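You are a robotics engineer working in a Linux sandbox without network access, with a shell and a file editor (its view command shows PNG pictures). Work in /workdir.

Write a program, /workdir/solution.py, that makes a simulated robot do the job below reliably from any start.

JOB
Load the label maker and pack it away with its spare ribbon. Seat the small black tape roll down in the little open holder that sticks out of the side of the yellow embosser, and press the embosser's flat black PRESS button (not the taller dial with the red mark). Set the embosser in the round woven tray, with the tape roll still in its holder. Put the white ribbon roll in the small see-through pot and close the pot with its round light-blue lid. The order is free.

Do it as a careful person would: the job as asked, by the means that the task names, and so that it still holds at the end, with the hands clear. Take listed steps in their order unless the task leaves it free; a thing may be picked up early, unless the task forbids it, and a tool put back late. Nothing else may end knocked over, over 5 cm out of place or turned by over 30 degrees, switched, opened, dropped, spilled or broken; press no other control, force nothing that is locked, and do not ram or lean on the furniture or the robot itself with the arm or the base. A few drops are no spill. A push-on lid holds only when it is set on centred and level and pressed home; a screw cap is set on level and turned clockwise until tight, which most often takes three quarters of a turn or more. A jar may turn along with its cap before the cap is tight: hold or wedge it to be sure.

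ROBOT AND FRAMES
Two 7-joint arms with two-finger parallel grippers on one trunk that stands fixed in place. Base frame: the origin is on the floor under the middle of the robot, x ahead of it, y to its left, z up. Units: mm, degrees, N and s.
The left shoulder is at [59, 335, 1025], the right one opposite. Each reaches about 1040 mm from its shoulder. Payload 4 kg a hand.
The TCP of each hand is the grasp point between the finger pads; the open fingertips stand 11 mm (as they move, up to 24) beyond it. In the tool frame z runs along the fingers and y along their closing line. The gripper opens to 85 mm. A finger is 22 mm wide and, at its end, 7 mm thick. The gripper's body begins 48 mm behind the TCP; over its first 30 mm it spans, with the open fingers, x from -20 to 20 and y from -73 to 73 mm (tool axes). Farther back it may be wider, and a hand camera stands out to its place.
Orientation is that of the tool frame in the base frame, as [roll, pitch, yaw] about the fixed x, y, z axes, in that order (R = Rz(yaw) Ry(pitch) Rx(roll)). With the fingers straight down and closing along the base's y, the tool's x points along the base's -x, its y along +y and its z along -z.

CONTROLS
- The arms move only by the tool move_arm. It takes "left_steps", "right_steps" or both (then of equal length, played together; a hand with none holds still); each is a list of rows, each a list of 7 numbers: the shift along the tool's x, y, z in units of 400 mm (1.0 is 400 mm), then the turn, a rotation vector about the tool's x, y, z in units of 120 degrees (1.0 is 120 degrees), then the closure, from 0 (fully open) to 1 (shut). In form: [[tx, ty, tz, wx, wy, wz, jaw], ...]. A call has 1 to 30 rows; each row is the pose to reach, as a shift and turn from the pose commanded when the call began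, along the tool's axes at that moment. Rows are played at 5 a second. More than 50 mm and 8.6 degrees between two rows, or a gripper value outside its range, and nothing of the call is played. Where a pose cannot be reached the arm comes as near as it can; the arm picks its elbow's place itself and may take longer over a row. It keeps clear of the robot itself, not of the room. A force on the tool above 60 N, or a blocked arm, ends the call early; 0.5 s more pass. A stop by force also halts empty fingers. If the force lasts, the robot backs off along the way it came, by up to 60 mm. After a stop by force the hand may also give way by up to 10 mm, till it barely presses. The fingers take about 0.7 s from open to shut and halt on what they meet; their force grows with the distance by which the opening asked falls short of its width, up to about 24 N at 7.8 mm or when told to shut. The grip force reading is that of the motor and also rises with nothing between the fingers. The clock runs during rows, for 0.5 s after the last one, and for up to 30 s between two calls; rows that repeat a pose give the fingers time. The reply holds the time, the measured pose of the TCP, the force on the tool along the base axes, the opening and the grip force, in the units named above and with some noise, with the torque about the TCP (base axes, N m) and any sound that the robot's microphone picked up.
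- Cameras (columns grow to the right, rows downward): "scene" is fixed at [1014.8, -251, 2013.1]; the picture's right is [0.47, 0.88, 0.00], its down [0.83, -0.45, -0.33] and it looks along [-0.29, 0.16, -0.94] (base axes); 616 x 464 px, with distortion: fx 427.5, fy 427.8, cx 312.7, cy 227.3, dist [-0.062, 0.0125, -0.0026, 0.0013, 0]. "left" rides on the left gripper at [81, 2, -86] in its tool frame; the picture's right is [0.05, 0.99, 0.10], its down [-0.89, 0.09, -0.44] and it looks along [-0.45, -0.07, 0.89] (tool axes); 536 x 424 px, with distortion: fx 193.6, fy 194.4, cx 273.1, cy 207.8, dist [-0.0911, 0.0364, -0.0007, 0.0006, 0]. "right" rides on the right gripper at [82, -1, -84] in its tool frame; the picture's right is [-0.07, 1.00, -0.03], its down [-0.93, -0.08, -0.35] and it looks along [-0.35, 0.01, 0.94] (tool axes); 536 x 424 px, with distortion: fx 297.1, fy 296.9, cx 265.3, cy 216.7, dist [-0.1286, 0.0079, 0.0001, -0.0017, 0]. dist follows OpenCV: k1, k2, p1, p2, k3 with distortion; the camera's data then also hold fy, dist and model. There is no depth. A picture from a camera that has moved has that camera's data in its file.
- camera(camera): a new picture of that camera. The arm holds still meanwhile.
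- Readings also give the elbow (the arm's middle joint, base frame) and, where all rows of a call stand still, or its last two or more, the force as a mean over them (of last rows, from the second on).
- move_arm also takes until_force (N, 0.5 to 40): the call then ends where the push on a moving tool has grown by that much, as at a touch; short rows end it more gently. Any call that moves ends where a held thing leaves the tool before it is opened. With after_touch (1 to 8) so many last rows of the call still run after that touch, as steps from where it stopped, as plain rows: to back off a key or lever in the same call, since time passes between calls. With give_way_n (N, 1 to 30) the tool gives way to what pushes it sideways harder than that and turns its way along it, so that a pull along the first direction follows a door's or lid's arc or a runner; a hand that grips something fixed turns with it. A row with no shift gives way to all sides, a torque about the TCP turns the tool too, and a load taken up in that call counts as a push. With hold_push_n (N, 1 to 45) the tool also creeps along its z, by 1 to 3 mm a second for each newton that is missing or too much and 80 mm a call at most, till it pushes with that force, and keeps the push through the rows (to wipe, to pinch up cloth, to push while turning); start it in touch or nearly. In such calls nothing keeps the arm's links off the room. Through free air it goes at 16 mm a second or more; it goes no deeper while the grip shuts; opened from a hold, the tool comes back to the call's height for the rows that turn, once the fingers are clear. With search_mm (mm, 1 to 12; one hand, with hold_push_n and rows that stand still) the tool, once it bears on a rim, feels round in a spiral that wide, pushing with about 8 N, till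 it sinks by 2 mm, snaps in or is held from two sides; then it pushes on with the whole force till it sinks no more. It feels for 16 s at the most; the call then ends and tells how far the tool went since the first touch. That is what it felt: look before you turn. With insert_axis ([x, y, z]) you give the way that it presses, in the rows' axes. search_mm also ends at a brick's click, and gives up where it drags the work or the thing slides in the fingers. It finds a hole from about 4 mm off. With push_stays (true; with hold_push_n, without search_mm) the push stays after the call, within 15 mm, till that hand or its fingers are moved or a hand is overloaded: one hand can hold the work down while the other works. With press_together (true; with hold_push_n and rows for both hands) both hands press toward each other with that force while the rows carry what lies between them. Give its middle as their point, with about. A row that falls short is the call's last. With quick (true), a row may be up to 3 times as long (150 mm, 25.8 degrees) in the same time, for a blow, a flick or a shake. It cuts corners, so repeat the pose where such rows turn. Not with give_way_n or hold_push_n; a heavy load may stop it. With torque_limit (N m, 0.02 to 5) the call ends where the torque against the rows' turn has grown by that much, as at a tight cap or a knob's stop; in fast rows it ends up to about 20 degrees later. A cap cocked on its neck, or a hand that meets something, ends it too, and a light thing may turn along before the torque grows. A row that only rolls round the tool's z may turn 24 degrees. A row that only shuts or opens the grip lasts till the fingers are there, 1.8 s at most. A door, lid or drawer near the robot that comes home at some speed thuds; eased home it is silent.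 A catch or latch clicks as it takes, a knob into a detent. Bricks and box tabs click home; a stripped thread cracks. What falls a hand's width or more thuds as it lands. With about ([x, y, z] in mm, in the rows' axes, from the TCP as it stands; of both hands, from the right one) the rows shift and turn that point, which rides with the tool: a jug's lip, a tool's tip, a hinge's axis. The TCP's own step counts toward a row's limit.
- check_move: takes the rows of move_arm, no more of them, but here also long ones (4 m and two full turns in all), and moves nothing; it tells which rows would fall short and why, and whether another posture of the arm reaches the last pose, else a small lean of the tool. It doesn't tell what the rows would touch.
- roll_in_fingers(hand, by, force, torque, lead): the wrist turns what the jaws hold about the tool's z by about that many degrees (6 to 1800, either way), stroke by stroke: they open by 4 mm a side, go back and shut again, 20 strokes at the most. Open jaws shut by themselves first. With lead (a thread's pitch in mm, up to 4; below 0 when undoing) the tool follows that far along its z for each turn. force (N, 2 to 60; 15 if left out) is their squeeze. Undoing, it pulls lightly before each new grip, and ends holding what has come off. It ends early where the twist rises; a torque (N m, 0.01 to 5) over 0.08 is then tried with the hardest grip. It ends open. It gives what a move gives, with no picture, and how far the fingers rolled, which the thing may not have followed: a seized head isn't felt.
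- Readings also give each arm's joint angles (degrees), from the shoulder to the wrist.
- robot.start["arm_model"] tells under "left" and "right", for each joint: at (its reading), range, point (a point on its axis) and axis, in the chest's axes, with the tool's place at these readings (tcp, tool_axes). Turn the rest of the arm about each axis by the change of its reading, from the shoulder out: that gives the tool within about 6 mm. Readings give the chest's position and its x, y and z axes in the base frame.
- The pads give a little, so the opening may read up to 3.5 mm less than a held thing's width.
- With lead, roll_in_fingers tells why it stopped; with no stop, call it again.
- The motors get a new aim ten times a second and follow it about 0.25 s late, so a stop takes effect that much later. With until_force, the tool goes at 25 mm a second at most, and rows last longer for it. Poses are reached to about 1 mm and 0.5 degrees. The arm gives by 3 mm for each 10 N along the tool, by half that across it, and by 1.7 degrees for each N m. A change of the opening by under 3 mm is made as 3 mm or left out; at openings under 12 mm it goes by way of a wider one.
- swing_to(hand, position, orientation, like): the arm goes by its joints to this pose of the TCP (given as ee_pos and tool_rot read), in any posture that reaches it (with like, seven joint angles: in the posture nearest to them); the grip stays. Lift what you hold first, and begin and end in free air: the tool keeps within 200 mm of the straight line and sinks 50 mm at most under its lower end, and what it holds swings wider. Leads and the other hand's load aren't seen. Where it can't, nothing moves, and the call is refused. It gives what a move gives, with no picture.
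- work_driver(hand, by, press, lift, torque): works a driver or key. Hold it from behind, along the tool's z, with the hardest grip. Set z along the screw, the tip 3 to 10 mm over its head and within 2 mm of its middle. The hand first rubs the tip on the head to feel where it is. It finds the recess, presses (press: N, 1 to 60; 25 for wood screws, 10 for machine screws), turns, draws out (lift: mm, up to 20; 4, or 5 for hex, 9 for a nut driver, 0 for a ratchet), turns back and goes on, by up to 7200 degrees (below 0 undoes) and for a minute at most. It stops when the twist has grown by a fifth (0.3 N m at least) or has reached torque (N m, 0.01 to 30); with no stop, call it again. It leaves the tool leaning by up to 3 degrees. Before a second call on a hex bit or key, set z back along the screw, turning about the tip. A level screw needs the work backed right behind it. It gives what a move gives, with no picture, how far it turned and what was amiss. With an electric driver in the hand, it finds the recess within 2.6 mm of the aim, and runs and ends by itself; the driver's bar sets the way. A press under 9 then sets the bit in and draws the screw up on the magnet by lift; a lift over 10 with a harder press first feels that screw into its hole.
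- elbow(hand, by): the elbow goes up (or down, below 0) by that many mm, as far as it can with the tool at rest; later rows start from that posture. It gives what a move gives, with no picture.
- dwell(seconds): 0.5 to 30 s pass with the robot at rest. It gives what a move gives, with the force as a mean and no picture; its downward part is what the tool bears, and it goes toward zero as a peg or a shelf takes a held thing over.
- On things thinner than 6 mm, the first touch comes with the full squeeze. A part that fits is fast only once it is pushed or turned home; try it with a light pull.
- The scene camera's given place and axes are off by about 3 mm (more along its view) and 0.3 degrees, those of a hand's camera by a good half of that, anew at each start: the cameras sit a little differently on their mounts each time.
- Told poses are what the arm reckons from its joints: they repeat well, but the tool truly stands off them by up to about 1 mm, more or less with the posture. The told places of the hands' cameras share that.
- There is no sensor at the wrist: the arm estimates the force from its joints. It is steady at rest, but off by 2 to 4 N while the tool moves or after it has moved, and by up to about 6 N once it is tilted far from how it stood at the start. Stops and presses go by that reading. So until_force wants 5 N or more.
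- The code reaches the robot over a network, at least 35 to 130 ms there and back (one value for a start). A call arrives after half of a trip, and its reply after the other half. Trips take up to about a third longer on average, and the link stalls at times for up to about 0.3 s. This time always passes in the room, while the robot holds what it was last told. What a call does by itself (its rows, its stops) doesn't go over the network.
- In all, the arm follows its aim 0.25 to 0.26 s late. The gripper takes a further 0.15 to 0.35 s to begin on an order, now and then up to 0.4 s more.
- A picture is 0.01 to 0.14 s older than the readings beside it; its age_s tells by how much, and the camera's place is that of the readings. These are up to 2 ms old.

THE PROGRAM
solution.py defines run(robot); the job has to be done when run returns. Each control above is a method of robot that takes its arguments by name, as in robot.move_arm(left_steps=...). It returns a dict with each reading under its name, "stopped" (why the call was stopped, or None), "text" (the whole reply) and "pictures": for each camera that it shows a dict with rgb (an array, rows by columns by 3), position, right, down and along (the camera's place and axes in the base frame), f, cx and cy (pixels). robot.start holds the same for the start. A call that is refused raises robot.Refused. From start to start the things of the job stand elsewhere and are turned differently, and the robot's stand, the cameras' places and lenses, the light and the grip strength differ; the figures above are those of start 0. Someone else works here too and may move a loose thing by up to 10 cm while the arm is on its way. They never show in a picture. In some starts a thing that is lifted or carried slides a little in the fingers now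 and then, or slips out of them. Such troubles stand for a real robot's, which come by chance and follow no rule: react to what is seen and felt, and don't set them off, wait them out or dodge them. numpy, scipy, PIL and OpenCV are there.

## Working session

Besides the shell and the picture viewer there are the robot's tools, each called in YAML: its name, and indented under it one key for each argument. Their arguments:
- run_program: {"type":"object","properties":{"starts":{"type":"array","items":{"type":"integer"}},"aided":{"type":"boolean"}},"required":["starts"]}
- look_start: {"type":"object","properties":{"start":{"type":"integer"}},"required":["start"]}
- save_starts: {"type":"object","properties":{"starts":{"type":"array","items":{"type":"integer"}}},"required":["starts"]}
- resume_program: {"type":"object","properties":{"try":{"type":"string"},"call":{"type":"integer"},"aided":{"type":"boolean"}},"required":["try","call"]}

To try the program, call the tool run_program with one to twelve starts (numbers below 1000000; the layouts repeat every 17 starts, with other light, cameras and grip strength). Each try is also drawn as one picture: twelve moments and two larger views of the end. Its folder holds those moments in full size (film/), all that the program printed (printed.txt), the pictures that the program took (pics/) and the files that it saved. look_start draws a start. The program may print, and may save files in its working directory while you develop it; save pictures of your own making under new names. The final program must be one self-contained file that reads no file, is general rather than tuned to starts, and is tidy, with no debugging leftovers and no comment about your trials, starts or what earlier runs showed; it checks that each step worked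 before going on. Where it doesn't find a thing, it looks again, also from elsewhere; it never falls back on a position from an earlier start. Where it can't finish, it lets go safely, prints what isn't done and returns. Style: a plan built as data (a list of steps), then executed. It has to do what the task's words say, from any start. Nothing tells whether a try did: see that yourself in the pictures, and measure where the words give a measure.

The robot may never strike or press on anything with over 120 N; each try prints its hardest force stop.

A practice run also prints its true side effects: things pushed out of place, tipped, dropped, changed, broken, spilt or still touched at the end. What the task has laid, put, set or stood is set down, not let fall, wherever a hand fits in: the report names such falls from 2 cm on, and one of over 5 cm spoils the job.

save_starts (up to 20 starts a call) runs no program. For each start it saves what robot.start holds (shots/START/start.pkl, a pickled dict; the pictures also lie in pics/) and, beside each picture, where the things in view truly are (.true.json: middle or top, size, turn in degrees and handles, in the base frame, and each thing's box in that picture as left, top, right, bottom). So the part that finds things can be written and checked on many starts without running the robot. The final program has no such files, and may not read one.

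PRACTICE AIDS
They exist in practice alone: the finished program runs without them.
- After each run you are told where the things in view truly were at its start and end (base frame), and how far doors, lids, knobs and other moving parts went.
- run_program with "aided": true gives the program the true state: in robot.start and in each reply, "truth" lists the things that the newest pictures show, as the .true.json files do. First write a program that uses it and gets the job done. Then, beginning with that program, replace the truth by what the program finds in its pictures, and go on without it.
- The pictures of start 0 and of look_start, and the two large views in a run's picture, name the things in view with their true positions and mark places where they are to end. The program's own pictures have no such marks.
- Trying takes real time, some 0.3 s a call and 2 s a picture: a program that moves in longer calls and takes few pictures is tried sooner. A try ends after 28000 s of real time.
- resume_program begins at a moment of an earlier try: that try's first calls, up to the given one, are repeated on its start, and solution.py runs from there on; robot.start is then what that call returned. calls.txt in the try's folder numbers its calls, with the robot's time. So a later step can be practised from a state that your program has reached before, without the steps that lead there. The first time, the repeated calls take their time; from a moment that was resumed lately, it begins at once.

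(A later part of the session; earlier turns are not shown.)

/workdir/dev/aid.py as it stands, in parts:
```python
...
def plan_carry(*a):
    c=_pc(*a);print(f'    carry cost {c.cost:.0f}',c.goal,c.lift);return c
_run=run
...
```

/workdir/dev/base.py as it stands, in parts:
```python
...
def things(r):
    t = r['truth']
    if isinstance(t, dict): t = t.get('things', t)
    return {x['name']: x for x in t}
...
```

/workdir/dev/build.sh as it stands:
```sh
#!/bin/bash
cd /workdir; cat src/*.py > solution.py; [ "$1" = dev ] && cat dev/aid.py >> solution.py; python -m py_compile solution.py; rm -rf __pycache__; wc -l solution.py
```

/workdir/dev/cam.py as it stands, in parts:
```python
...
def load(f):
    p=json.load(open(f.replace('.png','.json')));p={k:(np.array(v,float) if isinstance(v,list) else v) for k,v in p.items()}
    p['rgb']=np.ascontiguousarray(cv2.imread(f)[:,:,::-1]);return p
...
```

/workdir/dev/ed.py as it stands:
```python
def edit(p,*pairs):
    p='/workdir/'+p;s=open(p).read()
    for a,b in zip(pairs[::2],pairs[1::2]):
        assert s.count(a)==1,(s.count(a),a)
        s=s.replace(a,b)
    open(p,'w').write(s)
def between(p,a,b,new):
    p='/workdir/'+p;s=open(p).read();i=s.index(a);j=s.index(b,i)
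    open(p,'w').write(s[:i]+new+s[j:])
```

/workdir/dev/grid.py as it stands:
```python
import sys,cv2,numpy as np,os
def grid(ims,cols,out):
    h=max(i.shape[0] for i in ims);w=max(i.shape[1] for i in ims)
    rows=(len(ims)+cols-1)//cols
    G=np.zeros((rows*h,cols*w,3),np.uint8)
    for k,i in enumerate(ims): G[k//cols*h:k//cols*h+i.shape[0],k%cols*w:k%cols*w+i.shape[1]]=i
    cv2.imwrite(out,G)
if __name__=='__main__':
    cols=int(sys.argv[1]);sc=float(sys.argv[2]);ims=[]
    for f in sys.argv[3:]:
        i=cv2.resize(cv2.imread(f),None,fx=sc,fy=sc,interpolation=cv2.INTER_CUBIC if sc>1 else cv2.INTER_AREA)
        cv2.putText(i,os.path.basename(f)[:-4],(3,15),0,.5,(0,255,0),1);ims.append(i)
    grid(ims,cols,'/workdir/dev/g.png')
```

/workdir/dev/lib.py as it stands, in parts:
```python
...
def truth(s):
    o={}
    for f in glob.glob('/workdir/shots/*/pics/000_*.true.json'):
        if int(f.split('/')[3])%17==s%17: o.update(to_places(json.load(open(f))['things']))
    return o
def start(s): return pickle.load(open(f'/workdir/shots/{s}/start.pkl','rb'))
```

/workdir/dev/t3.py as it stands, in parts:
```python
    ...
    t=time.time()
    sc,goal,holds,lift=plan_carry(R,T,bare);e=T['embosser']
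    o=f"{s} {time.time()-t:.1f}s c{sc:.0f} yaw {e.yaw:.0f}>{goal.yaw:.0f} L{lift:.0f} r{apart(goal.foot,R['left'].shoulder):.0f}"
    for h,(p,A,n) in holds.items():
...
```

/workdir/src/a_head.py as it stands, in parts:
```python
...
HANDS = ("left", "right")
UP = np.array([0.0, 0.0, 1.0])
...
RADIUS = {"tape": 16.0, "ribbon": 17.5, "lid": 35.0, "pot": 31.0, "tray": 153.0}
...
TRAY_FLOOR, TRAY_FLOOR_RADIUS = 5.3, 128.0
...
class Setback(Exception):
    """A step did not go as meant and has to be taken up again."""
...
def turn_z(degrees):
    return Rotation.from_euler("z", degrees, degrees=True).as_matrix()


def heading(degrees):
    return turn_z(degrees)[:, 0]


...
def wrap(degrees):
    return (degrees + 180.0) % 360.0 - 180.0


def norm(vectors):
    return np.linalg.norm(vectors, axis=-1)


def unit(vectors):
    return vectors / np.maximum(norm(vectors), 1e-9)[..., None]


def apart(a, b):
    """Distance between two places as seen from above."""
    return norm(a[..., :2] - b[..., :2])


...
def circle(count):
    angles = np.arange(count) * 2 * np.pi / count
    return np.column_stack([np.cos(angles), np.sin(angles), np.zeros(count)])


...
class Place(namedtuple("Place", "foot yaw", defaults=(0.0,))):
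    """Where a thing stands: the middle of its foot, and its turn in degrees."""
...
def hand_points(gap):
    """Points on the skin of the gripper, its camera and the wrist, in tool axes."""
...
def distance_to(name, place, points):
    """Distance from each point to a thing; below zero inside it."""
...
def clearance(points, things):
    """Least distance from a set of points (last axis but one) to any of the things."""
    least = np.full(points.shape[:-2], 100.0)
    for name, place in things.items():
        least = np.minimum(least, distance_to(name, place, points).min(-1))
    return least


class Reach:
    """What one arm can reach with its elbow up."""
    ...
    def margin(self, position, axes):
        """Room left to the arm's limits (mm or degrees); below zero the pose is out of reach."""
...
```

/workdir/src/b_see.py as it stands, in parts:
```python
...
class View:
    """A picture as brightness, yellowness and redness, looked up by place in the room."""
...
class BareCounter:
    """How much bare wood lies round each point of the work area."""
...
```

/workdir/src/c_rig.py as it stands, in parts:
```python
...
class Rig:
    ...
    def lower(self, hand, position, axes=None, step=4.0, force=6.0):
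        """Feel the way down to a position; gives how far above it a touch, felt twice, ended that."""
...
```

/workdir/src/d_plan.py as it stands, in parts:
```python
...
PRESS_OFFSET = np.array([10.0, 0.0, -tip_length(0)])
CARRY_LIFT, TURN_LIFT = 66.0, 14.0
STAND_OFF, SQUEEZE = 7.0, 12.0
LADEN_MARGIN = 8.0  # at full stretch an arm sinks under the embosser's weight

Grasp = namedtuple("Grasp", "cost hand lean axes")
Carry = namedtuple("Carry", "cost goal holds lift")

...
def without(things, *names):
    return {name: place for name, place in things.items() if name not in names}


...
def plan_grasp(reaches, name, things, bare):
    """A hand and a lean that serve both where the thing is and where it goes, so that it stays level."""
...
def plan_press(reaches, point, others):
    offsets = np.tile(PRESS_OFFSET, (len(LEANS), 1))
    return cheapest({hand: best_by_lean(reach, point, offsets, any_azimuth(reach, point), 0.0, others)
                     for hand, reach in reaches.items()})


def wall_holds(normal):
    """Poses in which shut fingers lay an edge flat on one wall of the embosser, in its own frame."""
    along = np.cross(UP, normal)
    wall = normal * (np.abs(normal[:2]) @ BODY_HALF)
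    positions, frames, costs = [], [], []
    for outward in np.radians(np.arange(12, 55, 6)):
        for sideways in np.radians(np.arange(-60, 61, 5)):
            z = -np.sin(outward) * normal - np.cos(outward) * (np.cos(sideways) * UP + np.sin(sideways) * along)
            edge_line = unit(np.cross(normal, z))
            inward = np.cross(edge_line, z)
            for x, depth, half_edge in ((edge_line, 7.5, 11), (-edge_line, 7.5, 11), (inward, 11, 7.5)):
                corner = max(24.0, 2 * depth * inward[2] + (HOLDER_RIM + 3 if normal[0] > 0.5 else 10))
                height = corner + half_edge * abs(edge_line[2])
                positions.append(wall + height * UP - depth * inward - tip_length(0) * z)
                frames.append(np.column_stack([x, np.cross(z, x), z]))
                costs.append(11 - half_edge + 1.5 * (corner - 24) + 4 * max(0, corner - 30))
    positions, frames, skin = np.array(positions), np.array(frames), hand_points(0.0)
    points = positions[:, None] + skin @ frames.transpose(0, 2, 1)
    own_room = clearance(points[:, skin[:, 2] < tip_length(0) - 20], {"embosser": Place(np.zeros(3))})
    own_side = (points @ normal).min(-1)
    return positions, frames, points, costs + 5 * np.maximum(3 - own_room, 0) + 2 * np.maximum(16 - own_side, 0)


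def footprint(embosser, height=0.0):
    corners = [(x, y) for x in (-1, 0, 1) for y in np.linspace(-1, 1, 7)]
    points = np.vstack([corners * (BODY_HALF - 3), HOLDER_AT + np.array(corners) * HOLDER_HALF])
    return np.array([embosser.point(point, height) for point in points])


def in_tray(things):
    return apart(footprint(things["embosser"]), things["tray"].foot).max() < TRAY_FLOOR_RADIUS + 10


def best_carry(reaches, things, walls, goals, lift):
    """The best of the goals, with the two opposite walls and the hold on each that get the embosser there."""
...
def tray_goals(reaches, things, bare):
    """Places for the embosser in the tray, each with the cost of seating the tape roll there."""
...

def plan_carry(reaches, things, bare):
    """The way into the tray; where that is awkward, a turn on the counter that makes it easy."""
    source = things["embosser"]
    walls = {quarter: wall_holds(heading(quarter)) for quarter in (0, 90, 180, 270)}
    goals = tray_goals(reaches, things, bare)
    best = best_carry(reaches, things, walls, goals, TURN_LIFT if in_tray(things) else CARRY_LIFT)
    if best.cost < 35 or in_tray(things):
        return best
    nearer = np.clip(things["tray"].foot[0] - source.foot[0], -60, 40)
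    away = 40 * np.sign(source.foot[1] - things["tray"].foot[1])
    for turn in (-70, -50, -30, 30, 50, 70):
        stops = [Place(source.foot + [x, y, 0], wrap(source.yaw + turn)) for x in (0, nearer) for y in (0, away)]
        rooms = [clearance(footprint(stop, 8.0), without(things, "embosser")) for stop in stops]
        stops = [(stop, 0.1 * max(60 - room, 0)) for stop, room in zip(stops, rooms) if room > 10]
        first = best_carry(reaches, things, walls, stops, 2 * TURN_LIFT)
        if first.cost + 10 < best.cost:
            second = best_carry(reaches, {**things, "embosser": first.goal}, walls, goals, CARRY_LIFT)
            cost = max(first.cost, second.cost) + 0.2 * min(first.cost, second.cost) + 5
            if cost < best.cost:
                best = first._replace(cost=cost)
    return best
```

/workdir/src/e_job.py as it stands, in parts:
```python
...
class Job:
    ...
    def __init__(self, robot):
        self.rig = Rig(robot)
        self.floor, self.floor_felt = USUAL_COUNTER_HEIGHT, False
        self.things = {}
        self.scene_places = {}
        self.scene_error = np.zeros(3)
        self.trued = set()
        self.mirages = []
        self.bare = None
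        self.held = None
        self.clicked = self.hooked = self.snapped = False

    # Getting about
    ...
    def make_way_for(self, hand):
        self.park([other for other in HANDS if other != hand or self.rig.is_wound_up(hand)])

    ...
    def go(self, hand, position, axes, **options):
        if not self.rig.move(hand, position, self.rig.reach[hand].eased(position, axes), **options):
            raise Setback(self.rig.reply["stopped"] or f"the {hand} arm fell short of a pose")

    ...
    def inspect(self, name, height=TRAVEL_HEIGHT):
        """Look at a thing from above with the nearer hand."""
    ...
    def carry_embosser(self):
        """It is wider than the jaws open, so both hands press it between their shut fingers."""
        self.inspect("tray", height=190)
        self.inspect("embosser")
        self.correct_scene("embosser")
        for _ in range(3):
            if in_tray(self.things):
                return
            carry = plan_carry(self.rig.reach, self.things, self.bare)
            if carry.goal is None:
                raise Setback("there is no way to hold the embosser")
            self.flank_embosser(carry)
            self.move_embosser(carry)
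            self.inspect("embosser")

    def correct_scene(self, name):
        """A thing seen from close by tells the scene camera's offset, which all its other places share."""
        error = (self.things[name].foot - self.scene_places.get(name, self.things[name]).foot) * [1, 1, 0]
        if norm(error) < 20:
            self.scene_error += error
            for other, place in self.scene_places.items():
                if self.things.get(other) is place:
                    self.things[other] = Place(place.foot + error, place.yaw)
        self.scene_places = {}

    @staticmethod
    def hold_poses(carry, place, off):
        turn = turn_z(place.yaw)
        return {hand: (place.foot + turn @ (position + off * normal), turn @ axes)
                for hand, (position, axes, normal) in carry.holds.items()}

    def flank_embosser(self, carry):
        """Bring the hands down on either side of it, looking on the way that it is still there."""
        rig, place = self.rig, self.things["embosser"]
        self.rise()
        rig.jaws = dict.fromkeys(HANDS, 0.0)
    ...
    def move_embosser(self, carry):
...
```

View /workdir/dev/g.png

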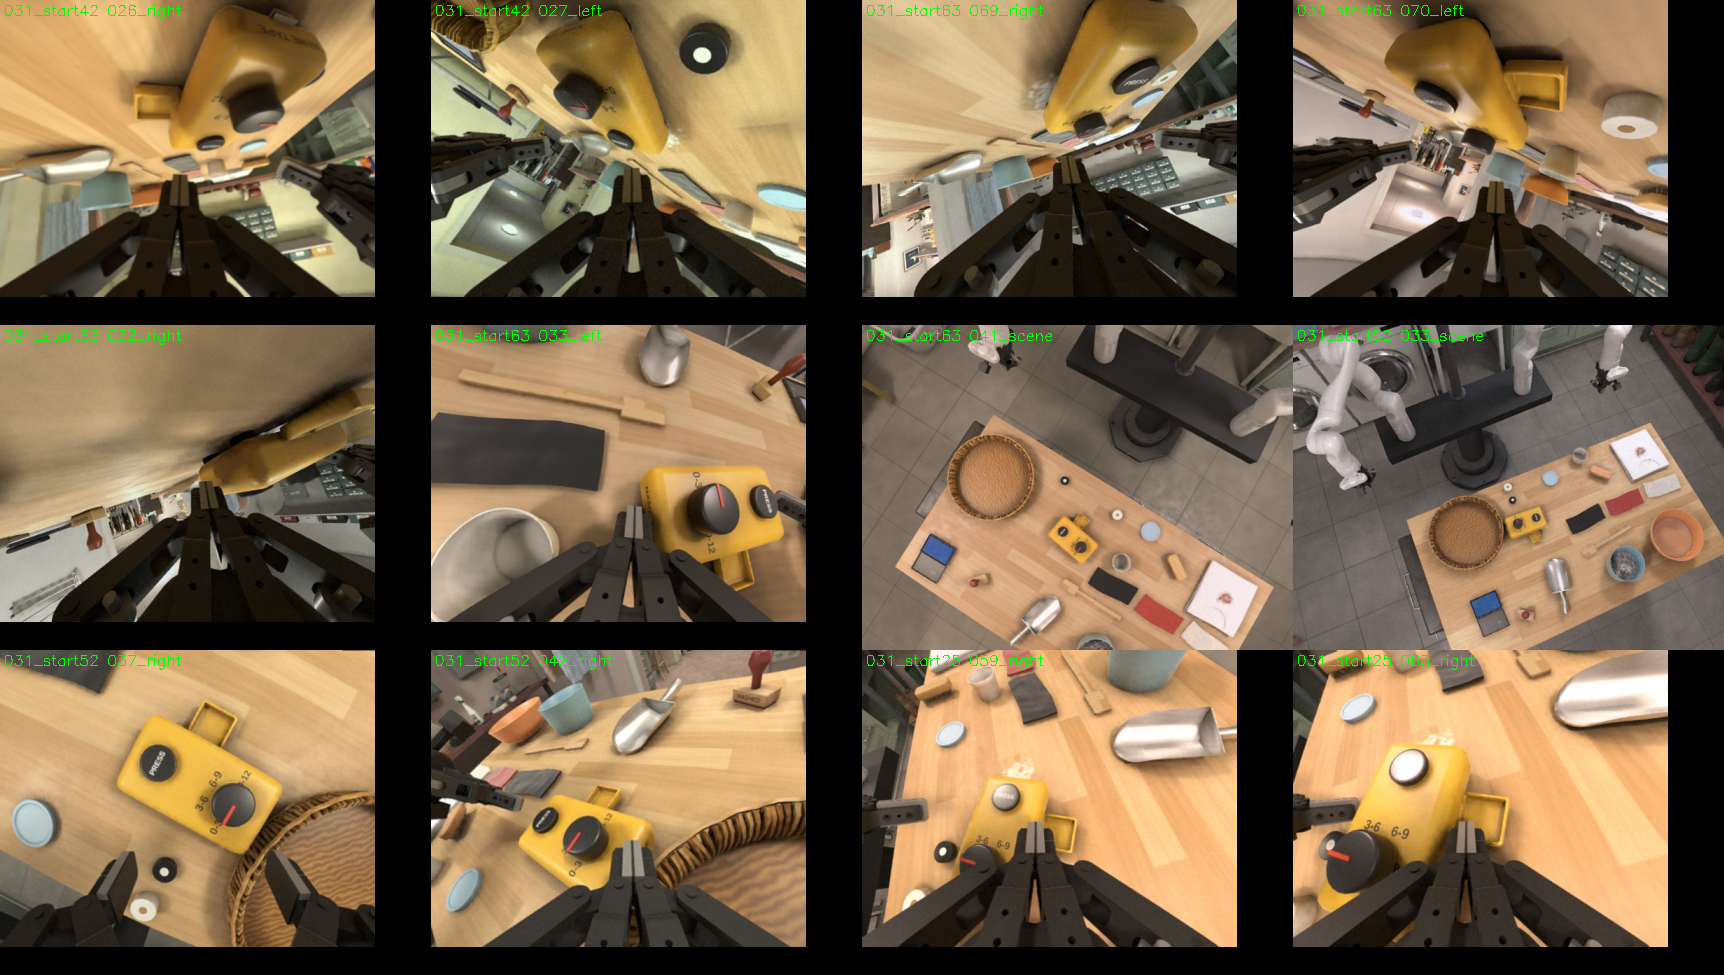

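```bash
cd /workdir/dev && cat lib.py && cat > t14.py <<'EOF'
from lib import *
import glob,json
seen=set()
for f in sorted(glob.glob('/workdir/runs/*/log.json')):
    run=f.split('/')[-2];s=int(run.split('start')[1])
    if s in seen or int(run[:3])<11: continue
    L=[x for x in json.load(open(f)) if x['kind']=='view' and x.get('true')]
    if not L: continue
    seen.add(s);T0=truth(s%17);out=''
    for n,p in T0.items():
        for x in L:
            t=x['true'].get(n)
            if t and apart(np.array(t[:3]),p.foot)>25:
                if abs(t[2]-p.foot[2])<2:
                    q=Place(np.array(t[:3]),t[3]);pts=footprint(q,8.) if n=='embosser' else q.foot+RADIUS[n]*circle(64)+8*UP
                    O={k:Place(np.array(v[:3]),v[3]) for k,v in x['true'].items() if k!=n}
                    g={k:(distance_to(k,o,pts).min() if k!='tray' else apart(pts,o.foot).min()-153) for k,o in O.items() if abs(o.foot[2]-p.foot[2])<2};k=min(g,key=g.get)
                    out+=f' | {n} by {(q.foot-p.foot)[:2]} {norm(q.foot-p.foot):.0f} dyaw {wrap(q.yaw-p.yaw):.0f} at {x["id"]} gap {k} {g[k]:.0f}'
                break
    print(run,out)
EOF
python t14.py
```

```text
import glob,json,pickle,sys,time
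def source(parts='abcdef'):
    return '\n'.join(open(f).read().rstrip('\n')+'\n' for f in sorted(glob.glob('/workdir/src/*.py')) if f.split('/')[-1][0] in parts)
exec(compile(source(),'src','exec'))
NAMES={'embossing tape roll':'tape','ribbon roll':'ribbon','lid':'lid','weaning pot':'pot','seagrass tray':'tray','tape embosser':'embosser'}
def to_places(t):
    o={}
    for x in t:
        n=NAMES.get(x['name'])
        if n:
            p=Place(at_height(x['centre'],x['foot_top_z'][0]),x['yaw'])
            if n=='embosser': p=Place(p.point([-21.5,0]),p.yaw)
            o[n]=p
    return o
def truth(s):
    o={}
    for f in glob.glob('/workdir/shots/*/pics/000_*.true.json'):
        if int(f.split('/')[3])%17==s%17: o.update(to_places(json.load(open(f))['things']))
    return o
def start(s): return pickle.load(open(f'/workdir/shots/{s}/start.pkl','rb'))
011_start1 
011_start3  | tape by [-47. -50.] 69 dyaw 159 at 093_scene gap ribbon 41 | embosser by [ 58. -10.] 59 dyaw 0 at 018_right gap tray 63 | lid by [11. 27.] 29 dyaw 81 at 176_left gap embosser 280
011_start5  | pot by [-51.   5.] 51 dyaw 17 at 119_left gap embosser 66
013_start0  | embosser by [-43.63840632  42.8997212 ] 61 dyaw -1 at 026_right gap ribbon 35
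013_start12  | tape by [ 88. -31.] 93 dyaw -125 at 140_right gap tray 32 | embosser by [-59.7704518   -0.91546858] 60 dyaw 29 at 039_right gap ribbon 50
013_start7 
013_start8 
019_start10  | embosser by [-23.49932164 -92.        ] 95 dyaw -4 at 032_scene gap tray 62
019_start11 
019_start2 
019_start4  | tray by [-16.  25.] 30 dyaw 94 at 026_right gap embosser 10
019_start6  | tape by [ 31. -69.] 76 dyaw -148 at 045_right gap ribbon 123
019_start9  | ribbon by [ 9. 79.] 80 dyaw -171 at 076_scene gap pot 140
020_start13  | ribbon by [ 29. 158.] 161 dyaw 93 at 079_scene gap lid 150
020_start15  | tape by [   1. -145.] 145 dyaw -89 at 053_scene gap pot 56
020_start16  | ribbon by [ 81. -50.] 95 dyaw -49 at 072_left gap pot 52
020_start17 
020_start18 
020_start20  | embosser by [20.37203079 61.04897878] 64 dyaw -1 at 027_right gap tape 37
020_start22  | tape by [  17. -191.] 192 dyaw -101 at 066_scene gap ribbon 74 | embosser by [ 87. -10.] 88 dyaw 0 at 032_scene gap pot 82
020_start29  | embosser by [-59.7704518    0.08453142] 60 dyaw 29 at 039_right gap ribbon 49
020_start31 
020_start32  | embosser by [ 79. -56.] 97 dyaw 0 at 027_right gap tray 46
020_start33 
021_start34  | embosser by [-46.63840632  51.8997212 ] 70 dyaw -1 at 026_right gap ribbon 32
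021_start46  | embosser by [-58.7704518    3.08453142] 59 dyaw 29 at 044_right gap ribbon 47
025_start24 
025_start25 
025_start26 
025_start27  | embosser by [-65.62488756 -29.99017734] 72 dyaw -1 at 042_right gap ribbon 23
025_start28 
025_start35 
025_start42  | embosser by [52.17904954 14.32976824] 54 dyaw -1 at 041_scene gap tray 54
025_start51  | tape by [11. 86.] 87 dyaw -17 at 079_right gap ribbon 14
025_start63 
025_start68  | embosser by [-45.56489415 -50.43875589] 68 dyaw -4 at 028_right gap tape 50
031_start43  | ribbon by [-42.  29.] 51 dyaw -171 at 082_left gap tray 171
031_start52  | tray by [-59.  45.] 74 dyaw 3 at 026_right gap embosser 9
031_start80  | embosser by [-69.98835537  12.11525512] 71 dyaw -42 at 066_right gap ribbon 27
```

```bash
cd /workdir/dev && python - <<'EOF'
from ed import *
edit('src/d_plan.py','''(inward, 11, 7.5)):
                corner''','''(inward, 11, 7.5)):
                if x[2] < -0.2:  # the camera would hang under the hand
                    continue
                corner''')
EOF
nproc; python t3.py | grep -v "^     "
```

```text
2
0 2.4s c20 yaw -105>-110 L66 r1000 | n180 lean 58 out 24 A h 31 m 18/22 c 100 m 16/11 c 4 | n0 lean 27 out 18 A h 28 m 61/38 c 70 m 74/93 c 22
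1 3.7s c39 yaw -5>10 L66 r930 | n90 lean 38 out 24 A h 27 m 57/73 c 83 m 35/16 c 2 | n-90 lean 27 out 18 B h 23 m 69/58 c 6 m 25/29 c 7
2 2.4s c15 yaw -97>-100 L66 r923 | n180 lean 46 out 24 A h 29 m 18/32 c 8 m 38/29 c 12 | n0 lean 27 out 18 A h 28 m 69/86 c 31 m 75/94 c 25
3 2.4s c15 yaw -82>-100 L66 r855 | n180 lean 38 out 24 A h 27 m 44/61 c 63 m 54/34 c 14 | n0 lean 42 out 24 A h 31 m 53/38 c 12 m 21/37 c 17
4 2.4s c14 yaw -89>-100 L66 r902 | n180 lean 42 out 24 A h 28 m 29/46 c 11 m 47/28 c 13 | n0 lean 27 out 18 A h 28 m 54/32 c 7 m 70/89 c 25
5 2.5s c13 yaw 100>100 L66 r882 | n0 lean 38 out 24 A h 30 m 29/48 c 24 m 52/31 c 12 | n180 lean 34 out 24 A h 26 m 64/43 c 30 m 95/91 c 19
6 2.4s c15 yaw 88>90 L66 r869 | n0 lean 38 out 24 A h 30 m 40/57 c 98 m 53/42 c 20 | n180 lean 21 out 18 A h 24 m 50/26 c 7 m 91/71 c 21
7 2.3s c29 yaw 100>100 L66 r877 | n0 lean 38 out 24 A h 30 m 36/55 c 76 m 56/38 c 20 | n180 lean 31 out 24 A h 25 m 30/9 c 0 m 96/77 c 17
8 2.6s c34 yaw -28>-20 L66 r987 | n90 lean 56 out 30 A h 30 m 59/65 c 72 m 24/22 c 3 | n-90 lean 12 out 12 A h 22 m 90/69 c 12 m 56/30 c 4
9 2.4s c12 yaw -103>-100 L66 r965 | n180 lean 52 out 30 A h 29 m 34/42 c 41 m 22/25 c 10 | n0 lean 27 out 18 A h 28 m 67/82 c 23 m 79/97 c 13
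10 2.5s c24 yaw -88>-110 L66 r929 | n180 lean 52 out 30 A h 29 m 30/35 c 22 m 41/27 c 3 | n0 lean 38 out 24 A h 30 m 57/43 c 92 m 33/50 c 16
11 2.4s c23 yaw -95>-100 L66 r971 | n180 lean 52 out 30 A h 29 m 21/30 c 16 m 28/15 c 3 | n0 lean 27 out 18 A h 28 m 56/34 c 11 m 83/88 c 25
12 4.1s c35 yaw -174>136 L28 r794 | n-90 lean 43 out 18 A h 29 m 21/29 c 12 m 17/11 c 12 | n90 lean 38 out 24 A h 27 m 62/54 c 30 m 38/44 c 67
12 2.6s c25 yaw 136>80 L66 r996 | n0 lean 58 out 24 A h 33 m 22/32 c 17 m 18/16 c 6 | n180 lean 54 out 24 A h 30 m 43/30 c 58 m 46/53 c 7
13 2.4s c11 yaw 97>100 L66 r888 | n0 lean 38 out 30 A h 30 m 40/54 c 43 m 53/35 c 15 | n180 lean 34 out 24 A h 26 m 49/67 c 37 m 95/92 c 16
14 2.4s c16 yaw 94>100 L66 r866 | n0 lean 34 out 24 A h 29 m 39/58 c 94 m 52/31 c 13 | n180 lean 19 out 18 A h 23 m 45/21 c 7 m 50/26 c 34
15 2.4s c19 yaw -86>-100 L66 r919 | n180 lean 48 out 30 A h 28 m 23/35 c 41 m 37/35 c 5 | n0 lean 42 out 24 A h 31 m 45/62 c 19 m 38/52 c 17
16 2.3s c11 yaw -85>-100 L66 r891 | n180 lean 42 out 24 A h 28 m 42/58 c 71 m 47/35 c 13 | n0 lean 46 out 24 A h 31 m 41/39 c 80 m 27/37 c 15
```

```bash
cd /workdir/dev && python - <<'EOF'
from ed import *
s=open('/workdir/src/d_plan.py').read()
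i=s.index('def plan_carry(')
s=s[:i]+'''def plan_carry(reaches, things, bare, may_shift_tray):
    """The way into the tray; where that is awkward, a turn on the counter or a shift of the tray that eases it."""
    source, tray = things["embosser"], things["tray"].foot
    walls = {quarter: wall_holds(heading(quarter)) for quarter in (0, 90, 180, 270)}
    goals = tray_goals(reaches, things, bare)
    best = best_carry(reaches, things, walls, goals, TURN_LIFT if in_tray(things) else CARRY_LIFT)
    if best.cost < 35 or in_tray(things):
        return best
    nearer = np.clip(tray[0] - source.foot[0], -60, 40)
    away = 40 * np.sign(source.foot[1] - tray[1])
    for turn in (-70, -50, -30, 30, 50, 70):
        stops = [Place(source.foot + [x, y, 0], wrap(source.yaw + turn)) for x in (0, nearer) for y in (0, away)]
        rooms = [clearance(footprint(stop, 8.0), without(things, "embosser")) for stop in stops]
        stops = [(stop, 0.1 * max(60 - room, 0)) for stop, room in zip(stops, rooms) if room > 10]
        first = best_carry(reaches, things, walls, stops, 2 * TURN_LIFT)
        if first.cost + 10 < best.cost:
            second = best_carry(reaches, {**things, "embosser": first.goal}, walls, goals, CARRY_LIFT)
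            cost = max(first.cost, second.cost) + 0.2 * min(first.cost, second.cost) + 5
            if cost < best.cost:
                best = first._replace(cost=cost)
    for shift in TRAY_SHIFT * circle(8) if may_shift_tray else ():
        if clearance(tray + shift + RADIUS["tray"] * circle(64), without(things, "tray")) > 5:
            shifted = [(Place(goal.foot + shift, goal.yaw), cost + 25) for goal, cost in goals]
            carry = best_carry(reaches, {**things, "tray": Place(tray + shift)}, walls, shifted, CARRY_LIFT)
            if carry.cost < best.cost:
                best = carry._replace(tray_shift=shift)
    return best
'''
open('/workdir/src/d_plan.py','w').write(s)
edit('src/d_plan.py','''Carry = namedtuple("Carry", "cost goal holds lift")''','''Carry = namedtuple("Carry", "cost goal holds lift tray_shift", defaults=(None,))''',
'''STAND_OFF, SQUEEZE = 7.0, 12.0
''','''STAND_OFF, SQUEEZE = 7.0, 12.0
TRAY_SHIFT = 34.0
''')
edit('src/e_job.py','''        self.correct_scene("embosser")
        for _ in range(3):
            if in_tray(self.things):
                return
            carry = plan_carry(self.rig.reach, self.things, self.bare)
            if carry.goal is None:
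                raise Setback("there is no way to hold the embosser")
            self.flank_embosser(carry)
            self.move_embosser(carry)
            self.inspect("embosser")
''','''        self.correct_scene("embosser")
        for _ in range(3):
            if in_tray(self.things):
                return
            carry = plan_carry(self.rig.reach, self.things, self.bare, not self.tray_shifted)
            if carry.goal is None:
                raise Setback("there is no way to hold the embosser")
            if carry.tray_shift is None:
                self.flank_embosser(carry)
                self.move_embosser(carry)
            else:
                self.slide_tray(carry.tray_shift)
                self.inspect("tray", height=190)
            self.inspect("embosser")

    def slide_tray(self, shift):
        """Draw the tray along by the inside of its wall."""
        rig, way = self.rig, unit(shift)
        point = self.things["tray"].foot + (TRAY_FLOOR_RADIUS - 25) * way + (TRAY_FLOOR + 10) * UP
        _, hand, _, axes = plan_press(rig.reach, point, self.things)
        inside = point + axes @ PRESS_OFFSET
        slack = clearance(inside + hand_points(0.0) @ axes.T, {"tray": self.things["tray"]})
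        self.make_way_for(hand)
        rig.jaws[hand] = 0.0
        self.go(hand, inside + 60 * UP, axes)
        if rig.lower(hand, inside, axes, step=6):
            raise Setback("the fingers didn't get into the tray")
        self.tray_shifted = True
        rig.shift(hand, shift + slack * way, step=5, until_force=15)
        rig.shift(hand, -10 * way)
''','''        self.clicked = self.hooked = self.snapped = False
''','''        self.tray_shifted = self.clicked = self.hooked = self.snapped = False
''')
edit('dev/t3.py','sc,goal,holds,lift=plan_carry(R,T,bare)','sc,goal,holds,lift,sh=plan_carry(R,T,bare,True)','L{lift:.0f}','L{lift:.0f} {sh}')
edit('dev/aid.py',"c.goal,c.lift)","c.goal,c.lift,c.tray_shift)")
EOF
cat > t15.py <<'EOF'
from lib import *
np.set_printoptions(suppress=True, precision=0)
kind,seed,n=sys.argv[1],int(sys.argv[2]),int(sys.argv[3]);rng=np.random.default_rng(seed)
for s in range(17):
  st=start(s);R={h:Reach(st,h) for h in HANDS};T0=truth(s);z0=T0['tray'].foot[2]
  bare=BareCounter(View(st['pictures']['scene']),z0,T0)
  for k in range(n):
    for tr in range(200):
      T=dict(T0);d=rng.uniform(40,100)*heading(rng.uniform(0,360));T[kind]=Place(T0[kind].foot+d,T0[kind].yaw)
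      O=without(T,kind)
      if kind=='tray': ok=clearance(T[kind].foot+153*circle(64),O)>8 and T[kind].foot[1]>T0[kind].foot[1]-(0 if T0[kind].foot[1]<-400 else 50) and 660<T[kind].foot[0]<840
      else: ok=clearance(footprint(T[kind],8.),O)>22 and apart(footprint(T[kind]),T['tray'].foot).min()>165 and T[kind].foot[0]<900
      if ok: break
    o=f'{s} {kind} {d[:2]}';may=True
    for it in range(4):
      sc,goal,holds,lift,sh=plan_carry(R,T,bare,may);e=T['embosser']
      if goal is None: o+=' NONE';break
      if sh is not None: o+=f' SHIFT {sh[:2]}';T['tray']=Place(T['tray'].foot+sh);may=False;continue
      m=[];c=[]
      for h,(p,A,nn) in holds.items():
        for pl in (e,goal):
            Z=turn_z(pl.yaw);P=pl.foot+Z@p;Q=P-12*Z@nn
            m+=[min(R[h].margin(Q,Z@A),R[h].margin(Q+lift*UP,Z@A))];c+=[clearance(P+7*Z@nn+hand_points(0)@(Z@A).T,without(T,'embosser'))]
      o+=f" | c{sc:.0f} yaw {e.yaw:.0f}>{goal.yaw:.0f} L{lift:.0f} r{apart(goal.foot,R['left'].shoulder):.0f} m{np.array(m)} c{np.array(c)}"+(' BAD' if min(m)<4 or min(c)<-3 else '')
      T['embosser']=goal
      if in_tray(T): break
    g=plan_grasp(R,'tape',T,bare)
    print(o,f'tape {g.cost-g.lean:.0f}/{g.lean}',flush=True)
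EOF
(python t15.py tray 1 4 > /tmp/mc_t.txt &  python t15.py embosser 1 5 > /tmp/mc_e.txt; wait); grep -E "BAD|SHIFT|NONE|L28|c[4-9][0-9] " /tmp/mc_t.txt /tmp/mc_e.txt -h; wc -l /tmp/mc_*.txt
```

```text
0 tray [72. 13.] SHIFT [-24.  24.] | c34 yaw -105>-120 L66 r1000 m[17.  7. 38. 65.] c[100.   0.  43.  31.] tape 13/6
1 tray [49. -9.] | c45 yaw -5>45 L28 r780 m[57. 39. 11. 19.] c[83. 45. 21. 32.] | c34 yaw 45>110 L66 r981 m[12. 19. 41. 37.] c[100.   1.  30.  12.] tape 16/12
1 tray [62. 26.] | c51 yaw -5>45 L28 r780 m[57. 39. 11. 19.] c[83. 45.  4. 19.] | c40 yaw 45>110 L66 r969 m[55. 20. 41. 34.] c[85.  2. 30. 12.] tape 26/18
2 tray [ 21. -44.] | c25 yaw -97>-127 L28 r779 m[33. 38. 69. 63.] c[10. 30. 65. 87.] | c18 yaw -127>-110 L66 r970 m[71. 17. 63. 70.] c[ 7.  7. 87. 22.] tape 8/3
2 tray [ 17. -49.] | c24 yaw -97>-127 L28 r779 m[33. 38. 69. 63.] c[10. 30. 68. 87.] | c17 yaw -127>-110 L66 r971 m[71. 17. 63. 70.] c[ 7.  7. 87. 22.] tape 6/3
2 tray [56.  3.] | c30 yaw -97>-127 L28 r779 m[33. 38. 69. 63.] c[10. 30. 39. 78.] | c23 yaw -127>-110 L66 r962 m[71. 21. 63. 71.] c[ 7.  7. 78. 22.] tape 15/6
4 tray [ 66. -37.] | c45 yaw -89>-119 L28 r820 m[29. 26. 45. 70.] c[11. 33. 28. 56.] | c38 yaw -119>-110 L66 r976 m[61.  7. 64. 74.] c[ 8.  7. 56. 22.] tape 17/12
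6 tray [-40.  32.] SHIFT [-24. -24.] | c14 yaw 88>90 L66 r811 m[66. 34. 26. 86.] c[100.  20.   7.  32.] tape 8/3
7 tray [52. -4.] SHIFT [-24. -24.] | c28 yaw 100>110 L66 r911 m[32. 27. 34. 13.] c[70.  8.  3. 18.] tape 7/9
8 tray [95. 14.] | c57 yaw -28>22 L28 r773 m[36. 41. 56. 45.] c[98. 84. 47. 12.] | c30 yaw 22>52 L28 r752 m[62. 66. 55. 41.] c[72. 67. 11. 35.] | c24 yaw 52>90 L66 r1003 m[57. 15. 35. 33.] c[42.  2. 33. 20.] tape 16/3
8 tray [75. 16.] | c49 yaw -28>-20 L66 r1011 m[41.  9. 83. 11.] c[64.  3. 29.  2.] tape 22/18
8 tray [36. 20.] | c23 yaw -28>42 L28 r773 m[41. 35. 27. 24.] c[100.  78.  13.  21.] | c15 yaw 42>80 L66 r971 m[67. 22. 35. 66.] c[89.  9. 26. 16.] tape 8/3
8 tray [58.  8.] | c28 yaw -28>42 L28 r773 m[41. 35. 26. 11.] c[100.  78.  32.  13.] | c18 yaw 42>80 L66 r981 m[42. 16. 37. 90.] c[83.  4. 28. 13.] tape 8/3
9 tray [ 43. -43.] | c41 yaw -103>-90 L66 r1025 m[20. 10. 67. 46.] c[36.  2. 54. 13.] tape 29/21
10 tray [49.  7.] | c43 yaw -88>-110 L66 r962 m[29.  9. 43. 40.] c[13.  1. 93. 16.] tape 13/27
10 tray [ 43. -10.] | c43 yaw -88>-118 L28 r766 m[43. 50. 38. 45.] c[16. 84. 99. 67.] | c37 yaw -118>-120 L66 r969 m[46. 22. 43. 43.] c[53.  1. 82. 15.] tape 14/12
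12 tray [42. 14.] | c51 yaw -174>136 L28 r837 m[20. 21. 47. 35.] c[17. 21. 15. 45.] | c40 yaw 136>90 L66 r1015 m[21.  7. 18. 44.] c[26.  2. 17.  4.] tape 18/3
12 tray [34. 40.] | c44 yaw -174>136 L28 r830 m[20. 28. 54. 33.] c[17. 21. 11. 45.] | c33 yaw 136>90 L66 r991 m[24. 16. 25. 41.] c[27.  3.  4.  4.] tape 15/3
12 tray [58. 22.] | c66 yaw -174>-180 L66 r1016 m[ 2.  0. 16. 28.] c[-1. -5. 14.  3.] BAD tape 5/3
16 tray [ 88. -11.] | c43 yaw -85>-115 L28 r799 m[34. 49. 41. 37.] c[44. 88. 83. 74.] | c37 yaw -115>-110 L66 r966 m[62. 17. 37. 42.] c[75.  4. 89. 16.] tape 14/27
1 embosser [69. -8.] | c41 yaw -5>45 L28 r791 m[41. 34. 25. 12.] c[100.  51.   2.  29.] | c16 yaw 45>110 L66 r938 m[33. 30. 42. 79.] c[99.  6. 34. 12.] tape 7/3
1 embosser [49. -9.] | c44 yaw -5>10 L66 r930 m[38. 16. 14. 39.] c[100.   2.   3.  10.] tape 22/15
4 embosser [-49.  26.] | c55 yaw -89>-59 L28 r764 m[ 3. 52. 57. 38.] c[-3.  4. 22. 25.] BAD | c13 yaw -59>-100 L66 r902 m[25. 29. 61. 37.] c[14. 12. 13. 17.] tape 6/3
4 embosser [-72.  33.] | c49 yaw -89>-100 L66 r896 m[13. 20. 70. 69.] c[-2.  6. 27. 33.] tape 6/3
5 embosser [ 15. -97.] SHIFT [-24. -24.] | c23 yaw 100>100 L66 r880 m[34. 32. 24. 87.] c[82. 12.  5. 30.] tape 12/21
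6 embosser [ 66. -37.] SHIFT [ -0. -34.] | c20 yaw 88>90 L66 r892 m[38. 41. 43. 18.] c[100.  17.   4.  14.] tape 7/3
8 embosser [ 47. -15.] | c33 yaw -28>-58 L28 r799 m[43. 27. 15. 69.] c[78. 80.  3.  5.] | c21 yaw -58>-90 L66 r956 m[32. 17. 46. 87.] c[37.  6.  8. 27.] tape 8/3
12 embosser [-68. -40.] | c46 yaw -174>-144 L28 r806 m[43. 59. 42. 37.] c[47. 19.  7. 30.] | c39 yaw -144>-110 L66 r998 m[ 6. 10. 62. 75.] c[ 4.  0. 74. 32.] tape 19/3
12 embosser [42. 14.] | c47 yaw -174>136 L28 r843 m[26. 10. 56. 38.] c[11. 21. 47. 54.] | c33 yaw 136>106 L28 r843 m[59. 42. 24. 37.] c[46. 33. 25. 34.] | c25 yaw 106>80 L66 r996 m[ 8. 16. 53. 60.] c[31.  6. 65. 11.] tape 8/3
12 embosser [34. 40.] | c50 yaw -174>-180 L66 r1011 m[12.  6. 32. 88.] c[-3. -4. 69. 11.] BAD tape 5/3
12 embosser [58. 22.] | c51 yaw -174>-180 L66 r1011 m[16.  6. 36. 81.] c[ 6. -4. 56. 11.] BAD tape 5/3
12 embosser [39. 21.] | c47 yaw -174>136 L28 r837 m[24. 14. 54. 39.] c[ 4. 21. 51. 57.] | c36 yaw 136>90 L66 r997 m[20. 17. 21. 28.] c[26.  2. 28.  1.] tape 8/3
14 embosser [ 48. -30.] SHIFT [-24. -24.] | c18 yaw 94>100 L66 r871 m[33. 42. 37. 78.] c[100.  20.   6.  22.] tape 9/12
   85 /tmp/mc_e.txt
   68 /tmp/mc_t.txt
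  153 total
```

```bash
cd /workdir && dev/build.sh dev
```

```text
1532 solution.py
```

run_program:
  starts: [52,63,42]
  aided: true

```text
start 52: the program ran to its end; ended at 232 s after 132 calls; force stops 0; side effects: none; picture: runs/032_start52/film.png
truly, at the start (base frame, mm): embossing tape roll middle [664.0, -14.0, 905.0], turned -80.0 degrees; tape embosser tape bay top [848.0, 5.0, 908.0], turned -5.0 degrees; tape embosser press button middle [784.0, 35.0, 948.0], slid to -0.0 (shut 0.0, open 3.0); tape embosser middle [802.0, -11.0, 922.0], turned -5.0 degrees; seagrass tray middle [774.0, -291.0, 923.0], turned -3.0 degrees; ribbon roll middle [605.0, -9.0, 909.0], turned -93.0 degrees; weaning pot middle [609.0, 341.0, 923.0], turned -18.0 degrees; lid middle [643.0, 180.0, 904.0], turned -111.0 degrees; stain brush middle [716.0, 386.0, 916.0], turned 40.0 degrees
truly, at the end (base frame, mm): embossing tape roll middle [816.0, -272.0, 921.0], turned -101.0 degrees; tape embosser tape bay top [817.0, -270.0, 914.0], turned -1.0 degrees; tape embosser press button middle [751.0, -244.0, 954.0], slid to -0.0 (shut 0.0, open 3.0); tape embosser middle [772.0, -289.0, 928.0], turned -1.0 degrees; seagrass tray middle [775.0, -290.0, 923.0], turned -3.0 degrees; weaning pot middle [609.0, 340.0, 923.0], turned -16.0 degrees; lid middle [609.0, 340.0, 945.0], turned -6.0 degrees; stained shirt middle [709.0, 595.0, 912.0], turned -91.0 degrees; stain brush middle [716.0, 386.0, 916.0], turned 40.0 degrees; tape embosser size wheel middle [750.0, -324.0, 961.0], turned to 0.0 degrees (shut 0.0, open 180.0)
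truly, parts that move: tape embosser press button slides from 0 (shut) to 3 (open) mm: -0 at the start, -0 to 3 on the way, -0 at the end; sorting island whites bin turns from 0 (shut) to 38 (open) degrees: -0 at the start, -0 to -0 on the way, -0 at the end; tape embosser size wheel turns from 0 (shut) to 180 (open) degrees: 0 at the start, 0 to 0 on the way, 0 at the end; sorting island colours bin turns from 0 (shut) to 38 (open) degrees: -0 at the start, -0 to -0 on the way, -0 at the end

start 63: the program ran to its end; ended at 258 s after 144 calls; force stops 0; side effects: none; picture: runs/032_start63/film.png
truly, at the start (base frame, mm): embossing tape roll middle [640.0, -191.0, 909.0], turned 125.0 degrees; tape embosser tape bay top [767.0, -92.0, 912.0], turned -174.0 degrees; tape embosser press button middle [835.0, -110.0, 951.0], slid to -0.0 (shut 0.0, open 3.0); tape embosser middle [809.0, -68.0, 925.0], turned -174.0 degrees; seagrass tray middle [756.0, -421.0, 927.0], turned -85.0 degrees; ribbon roll middle [657.0, 30.0, 913.0], turned -54.0 degrees; weaning pot middle [795.0, 117.0, 926.0], turned 47.0 degrees; lid middle [652.0, 161.0, 908.0], turned -68.0 degrees
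truly, at the end (base frame, mm): embossing tape roll middle [709.0, -347.0, 925.0], turned 3.0 degrees; tape embosser tape bay top [709.0, -349.0, 918.0], turned 87.0 degrees; tape embosser press button middle [681.0, -414.0, 957.0], slid to -0.0 (shut 0.0, open 3.0); tape embosser middle [727.0, -395.0, 931.0], turned 87.0 degrees; seagrass tray middle [756.0, -421.0, 927.0], turned -85.0 degrees; stained shirt middle [737.0, 494.0, 915.0], turned -92.0 degrees; tape embosser size wheel middle [761.0, -418.0, 965.0], turned to 0.0 degrees (shut 0.0, open 180.0); stain brush middle [717.0, 297.0, 920.0], turned 54.0 degrees
truly, parts that move: tape embosser press button slides from 0 (shut) to 3 (open) mm: -0 at the start, -0 to 3 on the way, -0 at the end; tape embosser size wheel turns from 0 (shut) to 180 (open) degrees: 0 at the start, 0 to 0 on the way, 0 at the end; sorting island colours bin turns from 0 (shut) to 38 (open) degrees: -0 at the start, -0 to -0 on the way, -0 at the end; sorting island darks bin turns from 0 (shut) to 38 (open) degrees: -0 at the start, -0 to -0 on the way, -0 at the end

start 42: the program ran to its end; ended at 349 s after 205 calls; force stops 0; side effects: none; picture: runs/032_start42/film.png
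truly, at the start (base frame, mm): embossing tape roll middle [606.0, -128.0, 915.0], turned -47.0 degrees; tape embosser tape bay top [773.0, -149.0, 918.0], turned -28.0 degrees; tape embosser press button middle [726.0, -96.0, 957.0], slid to -0.0 (shut 0.0, open 3.0); tape embosser middle [724.0, -146.0, 931.0], turned -28.0 degrees; seagrass tray middle [698.0, -408.0, 933.0], turned -82.0 degrees; ribbon roll middle [569.0, -187.0, 919.0], turned 113.0 degrees; weaning pot middle [715.0, 219.0, 933.0], turned -127.0 degrees; lid middle [615.0, 121.0, 914.0], turned -123.0 degrees; stain brush middle [576.0, 295.0, 926.0], turned -2.0 degrees; tape embosser size wheel middle [689.0, -167.0, 965.0], turned to 0.0 degrees (shut 0.0, open 180.0)
truly, at the end (base frame, mm): embossing tape roll middle [767.0, -428.0, 931.0], turned -69.0 degrees; tape embosser tape bay top [766.0, -428.0, 924.0], turned -20.0 degrees; tape embosser press button middle [713.0, -381.0, 963.0], slid to -0.0 (shut 0.0, open 3.0); tape embosser middle [717.0, -431.0, 937.0], turned -20.0 degrees; seagrass tray middle [698.0, -408.0, 933.0], turned -82.0 degrees; weaning pot middle [714.0, 218.0, 933.0], turned -126.0 degrees; stained shirt middle [642.0, 535.0, 921.0], turned -86.0 degrees; tape embosser size wheel middle [685.0, -456.0, 971.0], turned to 0.0 degrees (shut 0.0, open 180.0); stain brush middle [576.0, 295.0, 926.0], turned -2.0 degrees; worn sock middle [813.0, 530.0, 912.0], its own corners [[788.0, 617.0, 912.0], [765.0, 458.0, 912.0], [833.0, 444.0, 912.0], [856.0, 603.0, 912.0]], 100% lying open; lid middle [714.0, 218.0, 955.0], turned -142.0 degrees
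truly, parts that move: tape embosser press button slides from 0 (shut) to 3 (open) mm: -0 at the start, -0 to 3 on the way, -0 at the end; tape embosser size wheel turns from 0 (shut) to 180 (open) degrees: 0 at the start, 0 to 0 on the way, 0 at the end; sorting island colours bin turns from 0 (shut) to 38 (open) degrees: -0 at the start, -0 to -0 on the way, -0 at the end; sorting island darks bin turns from 0 (shut) to 38 (open) degrees: -0 at the start, -0 to -0 on the way, -0 at the end
```

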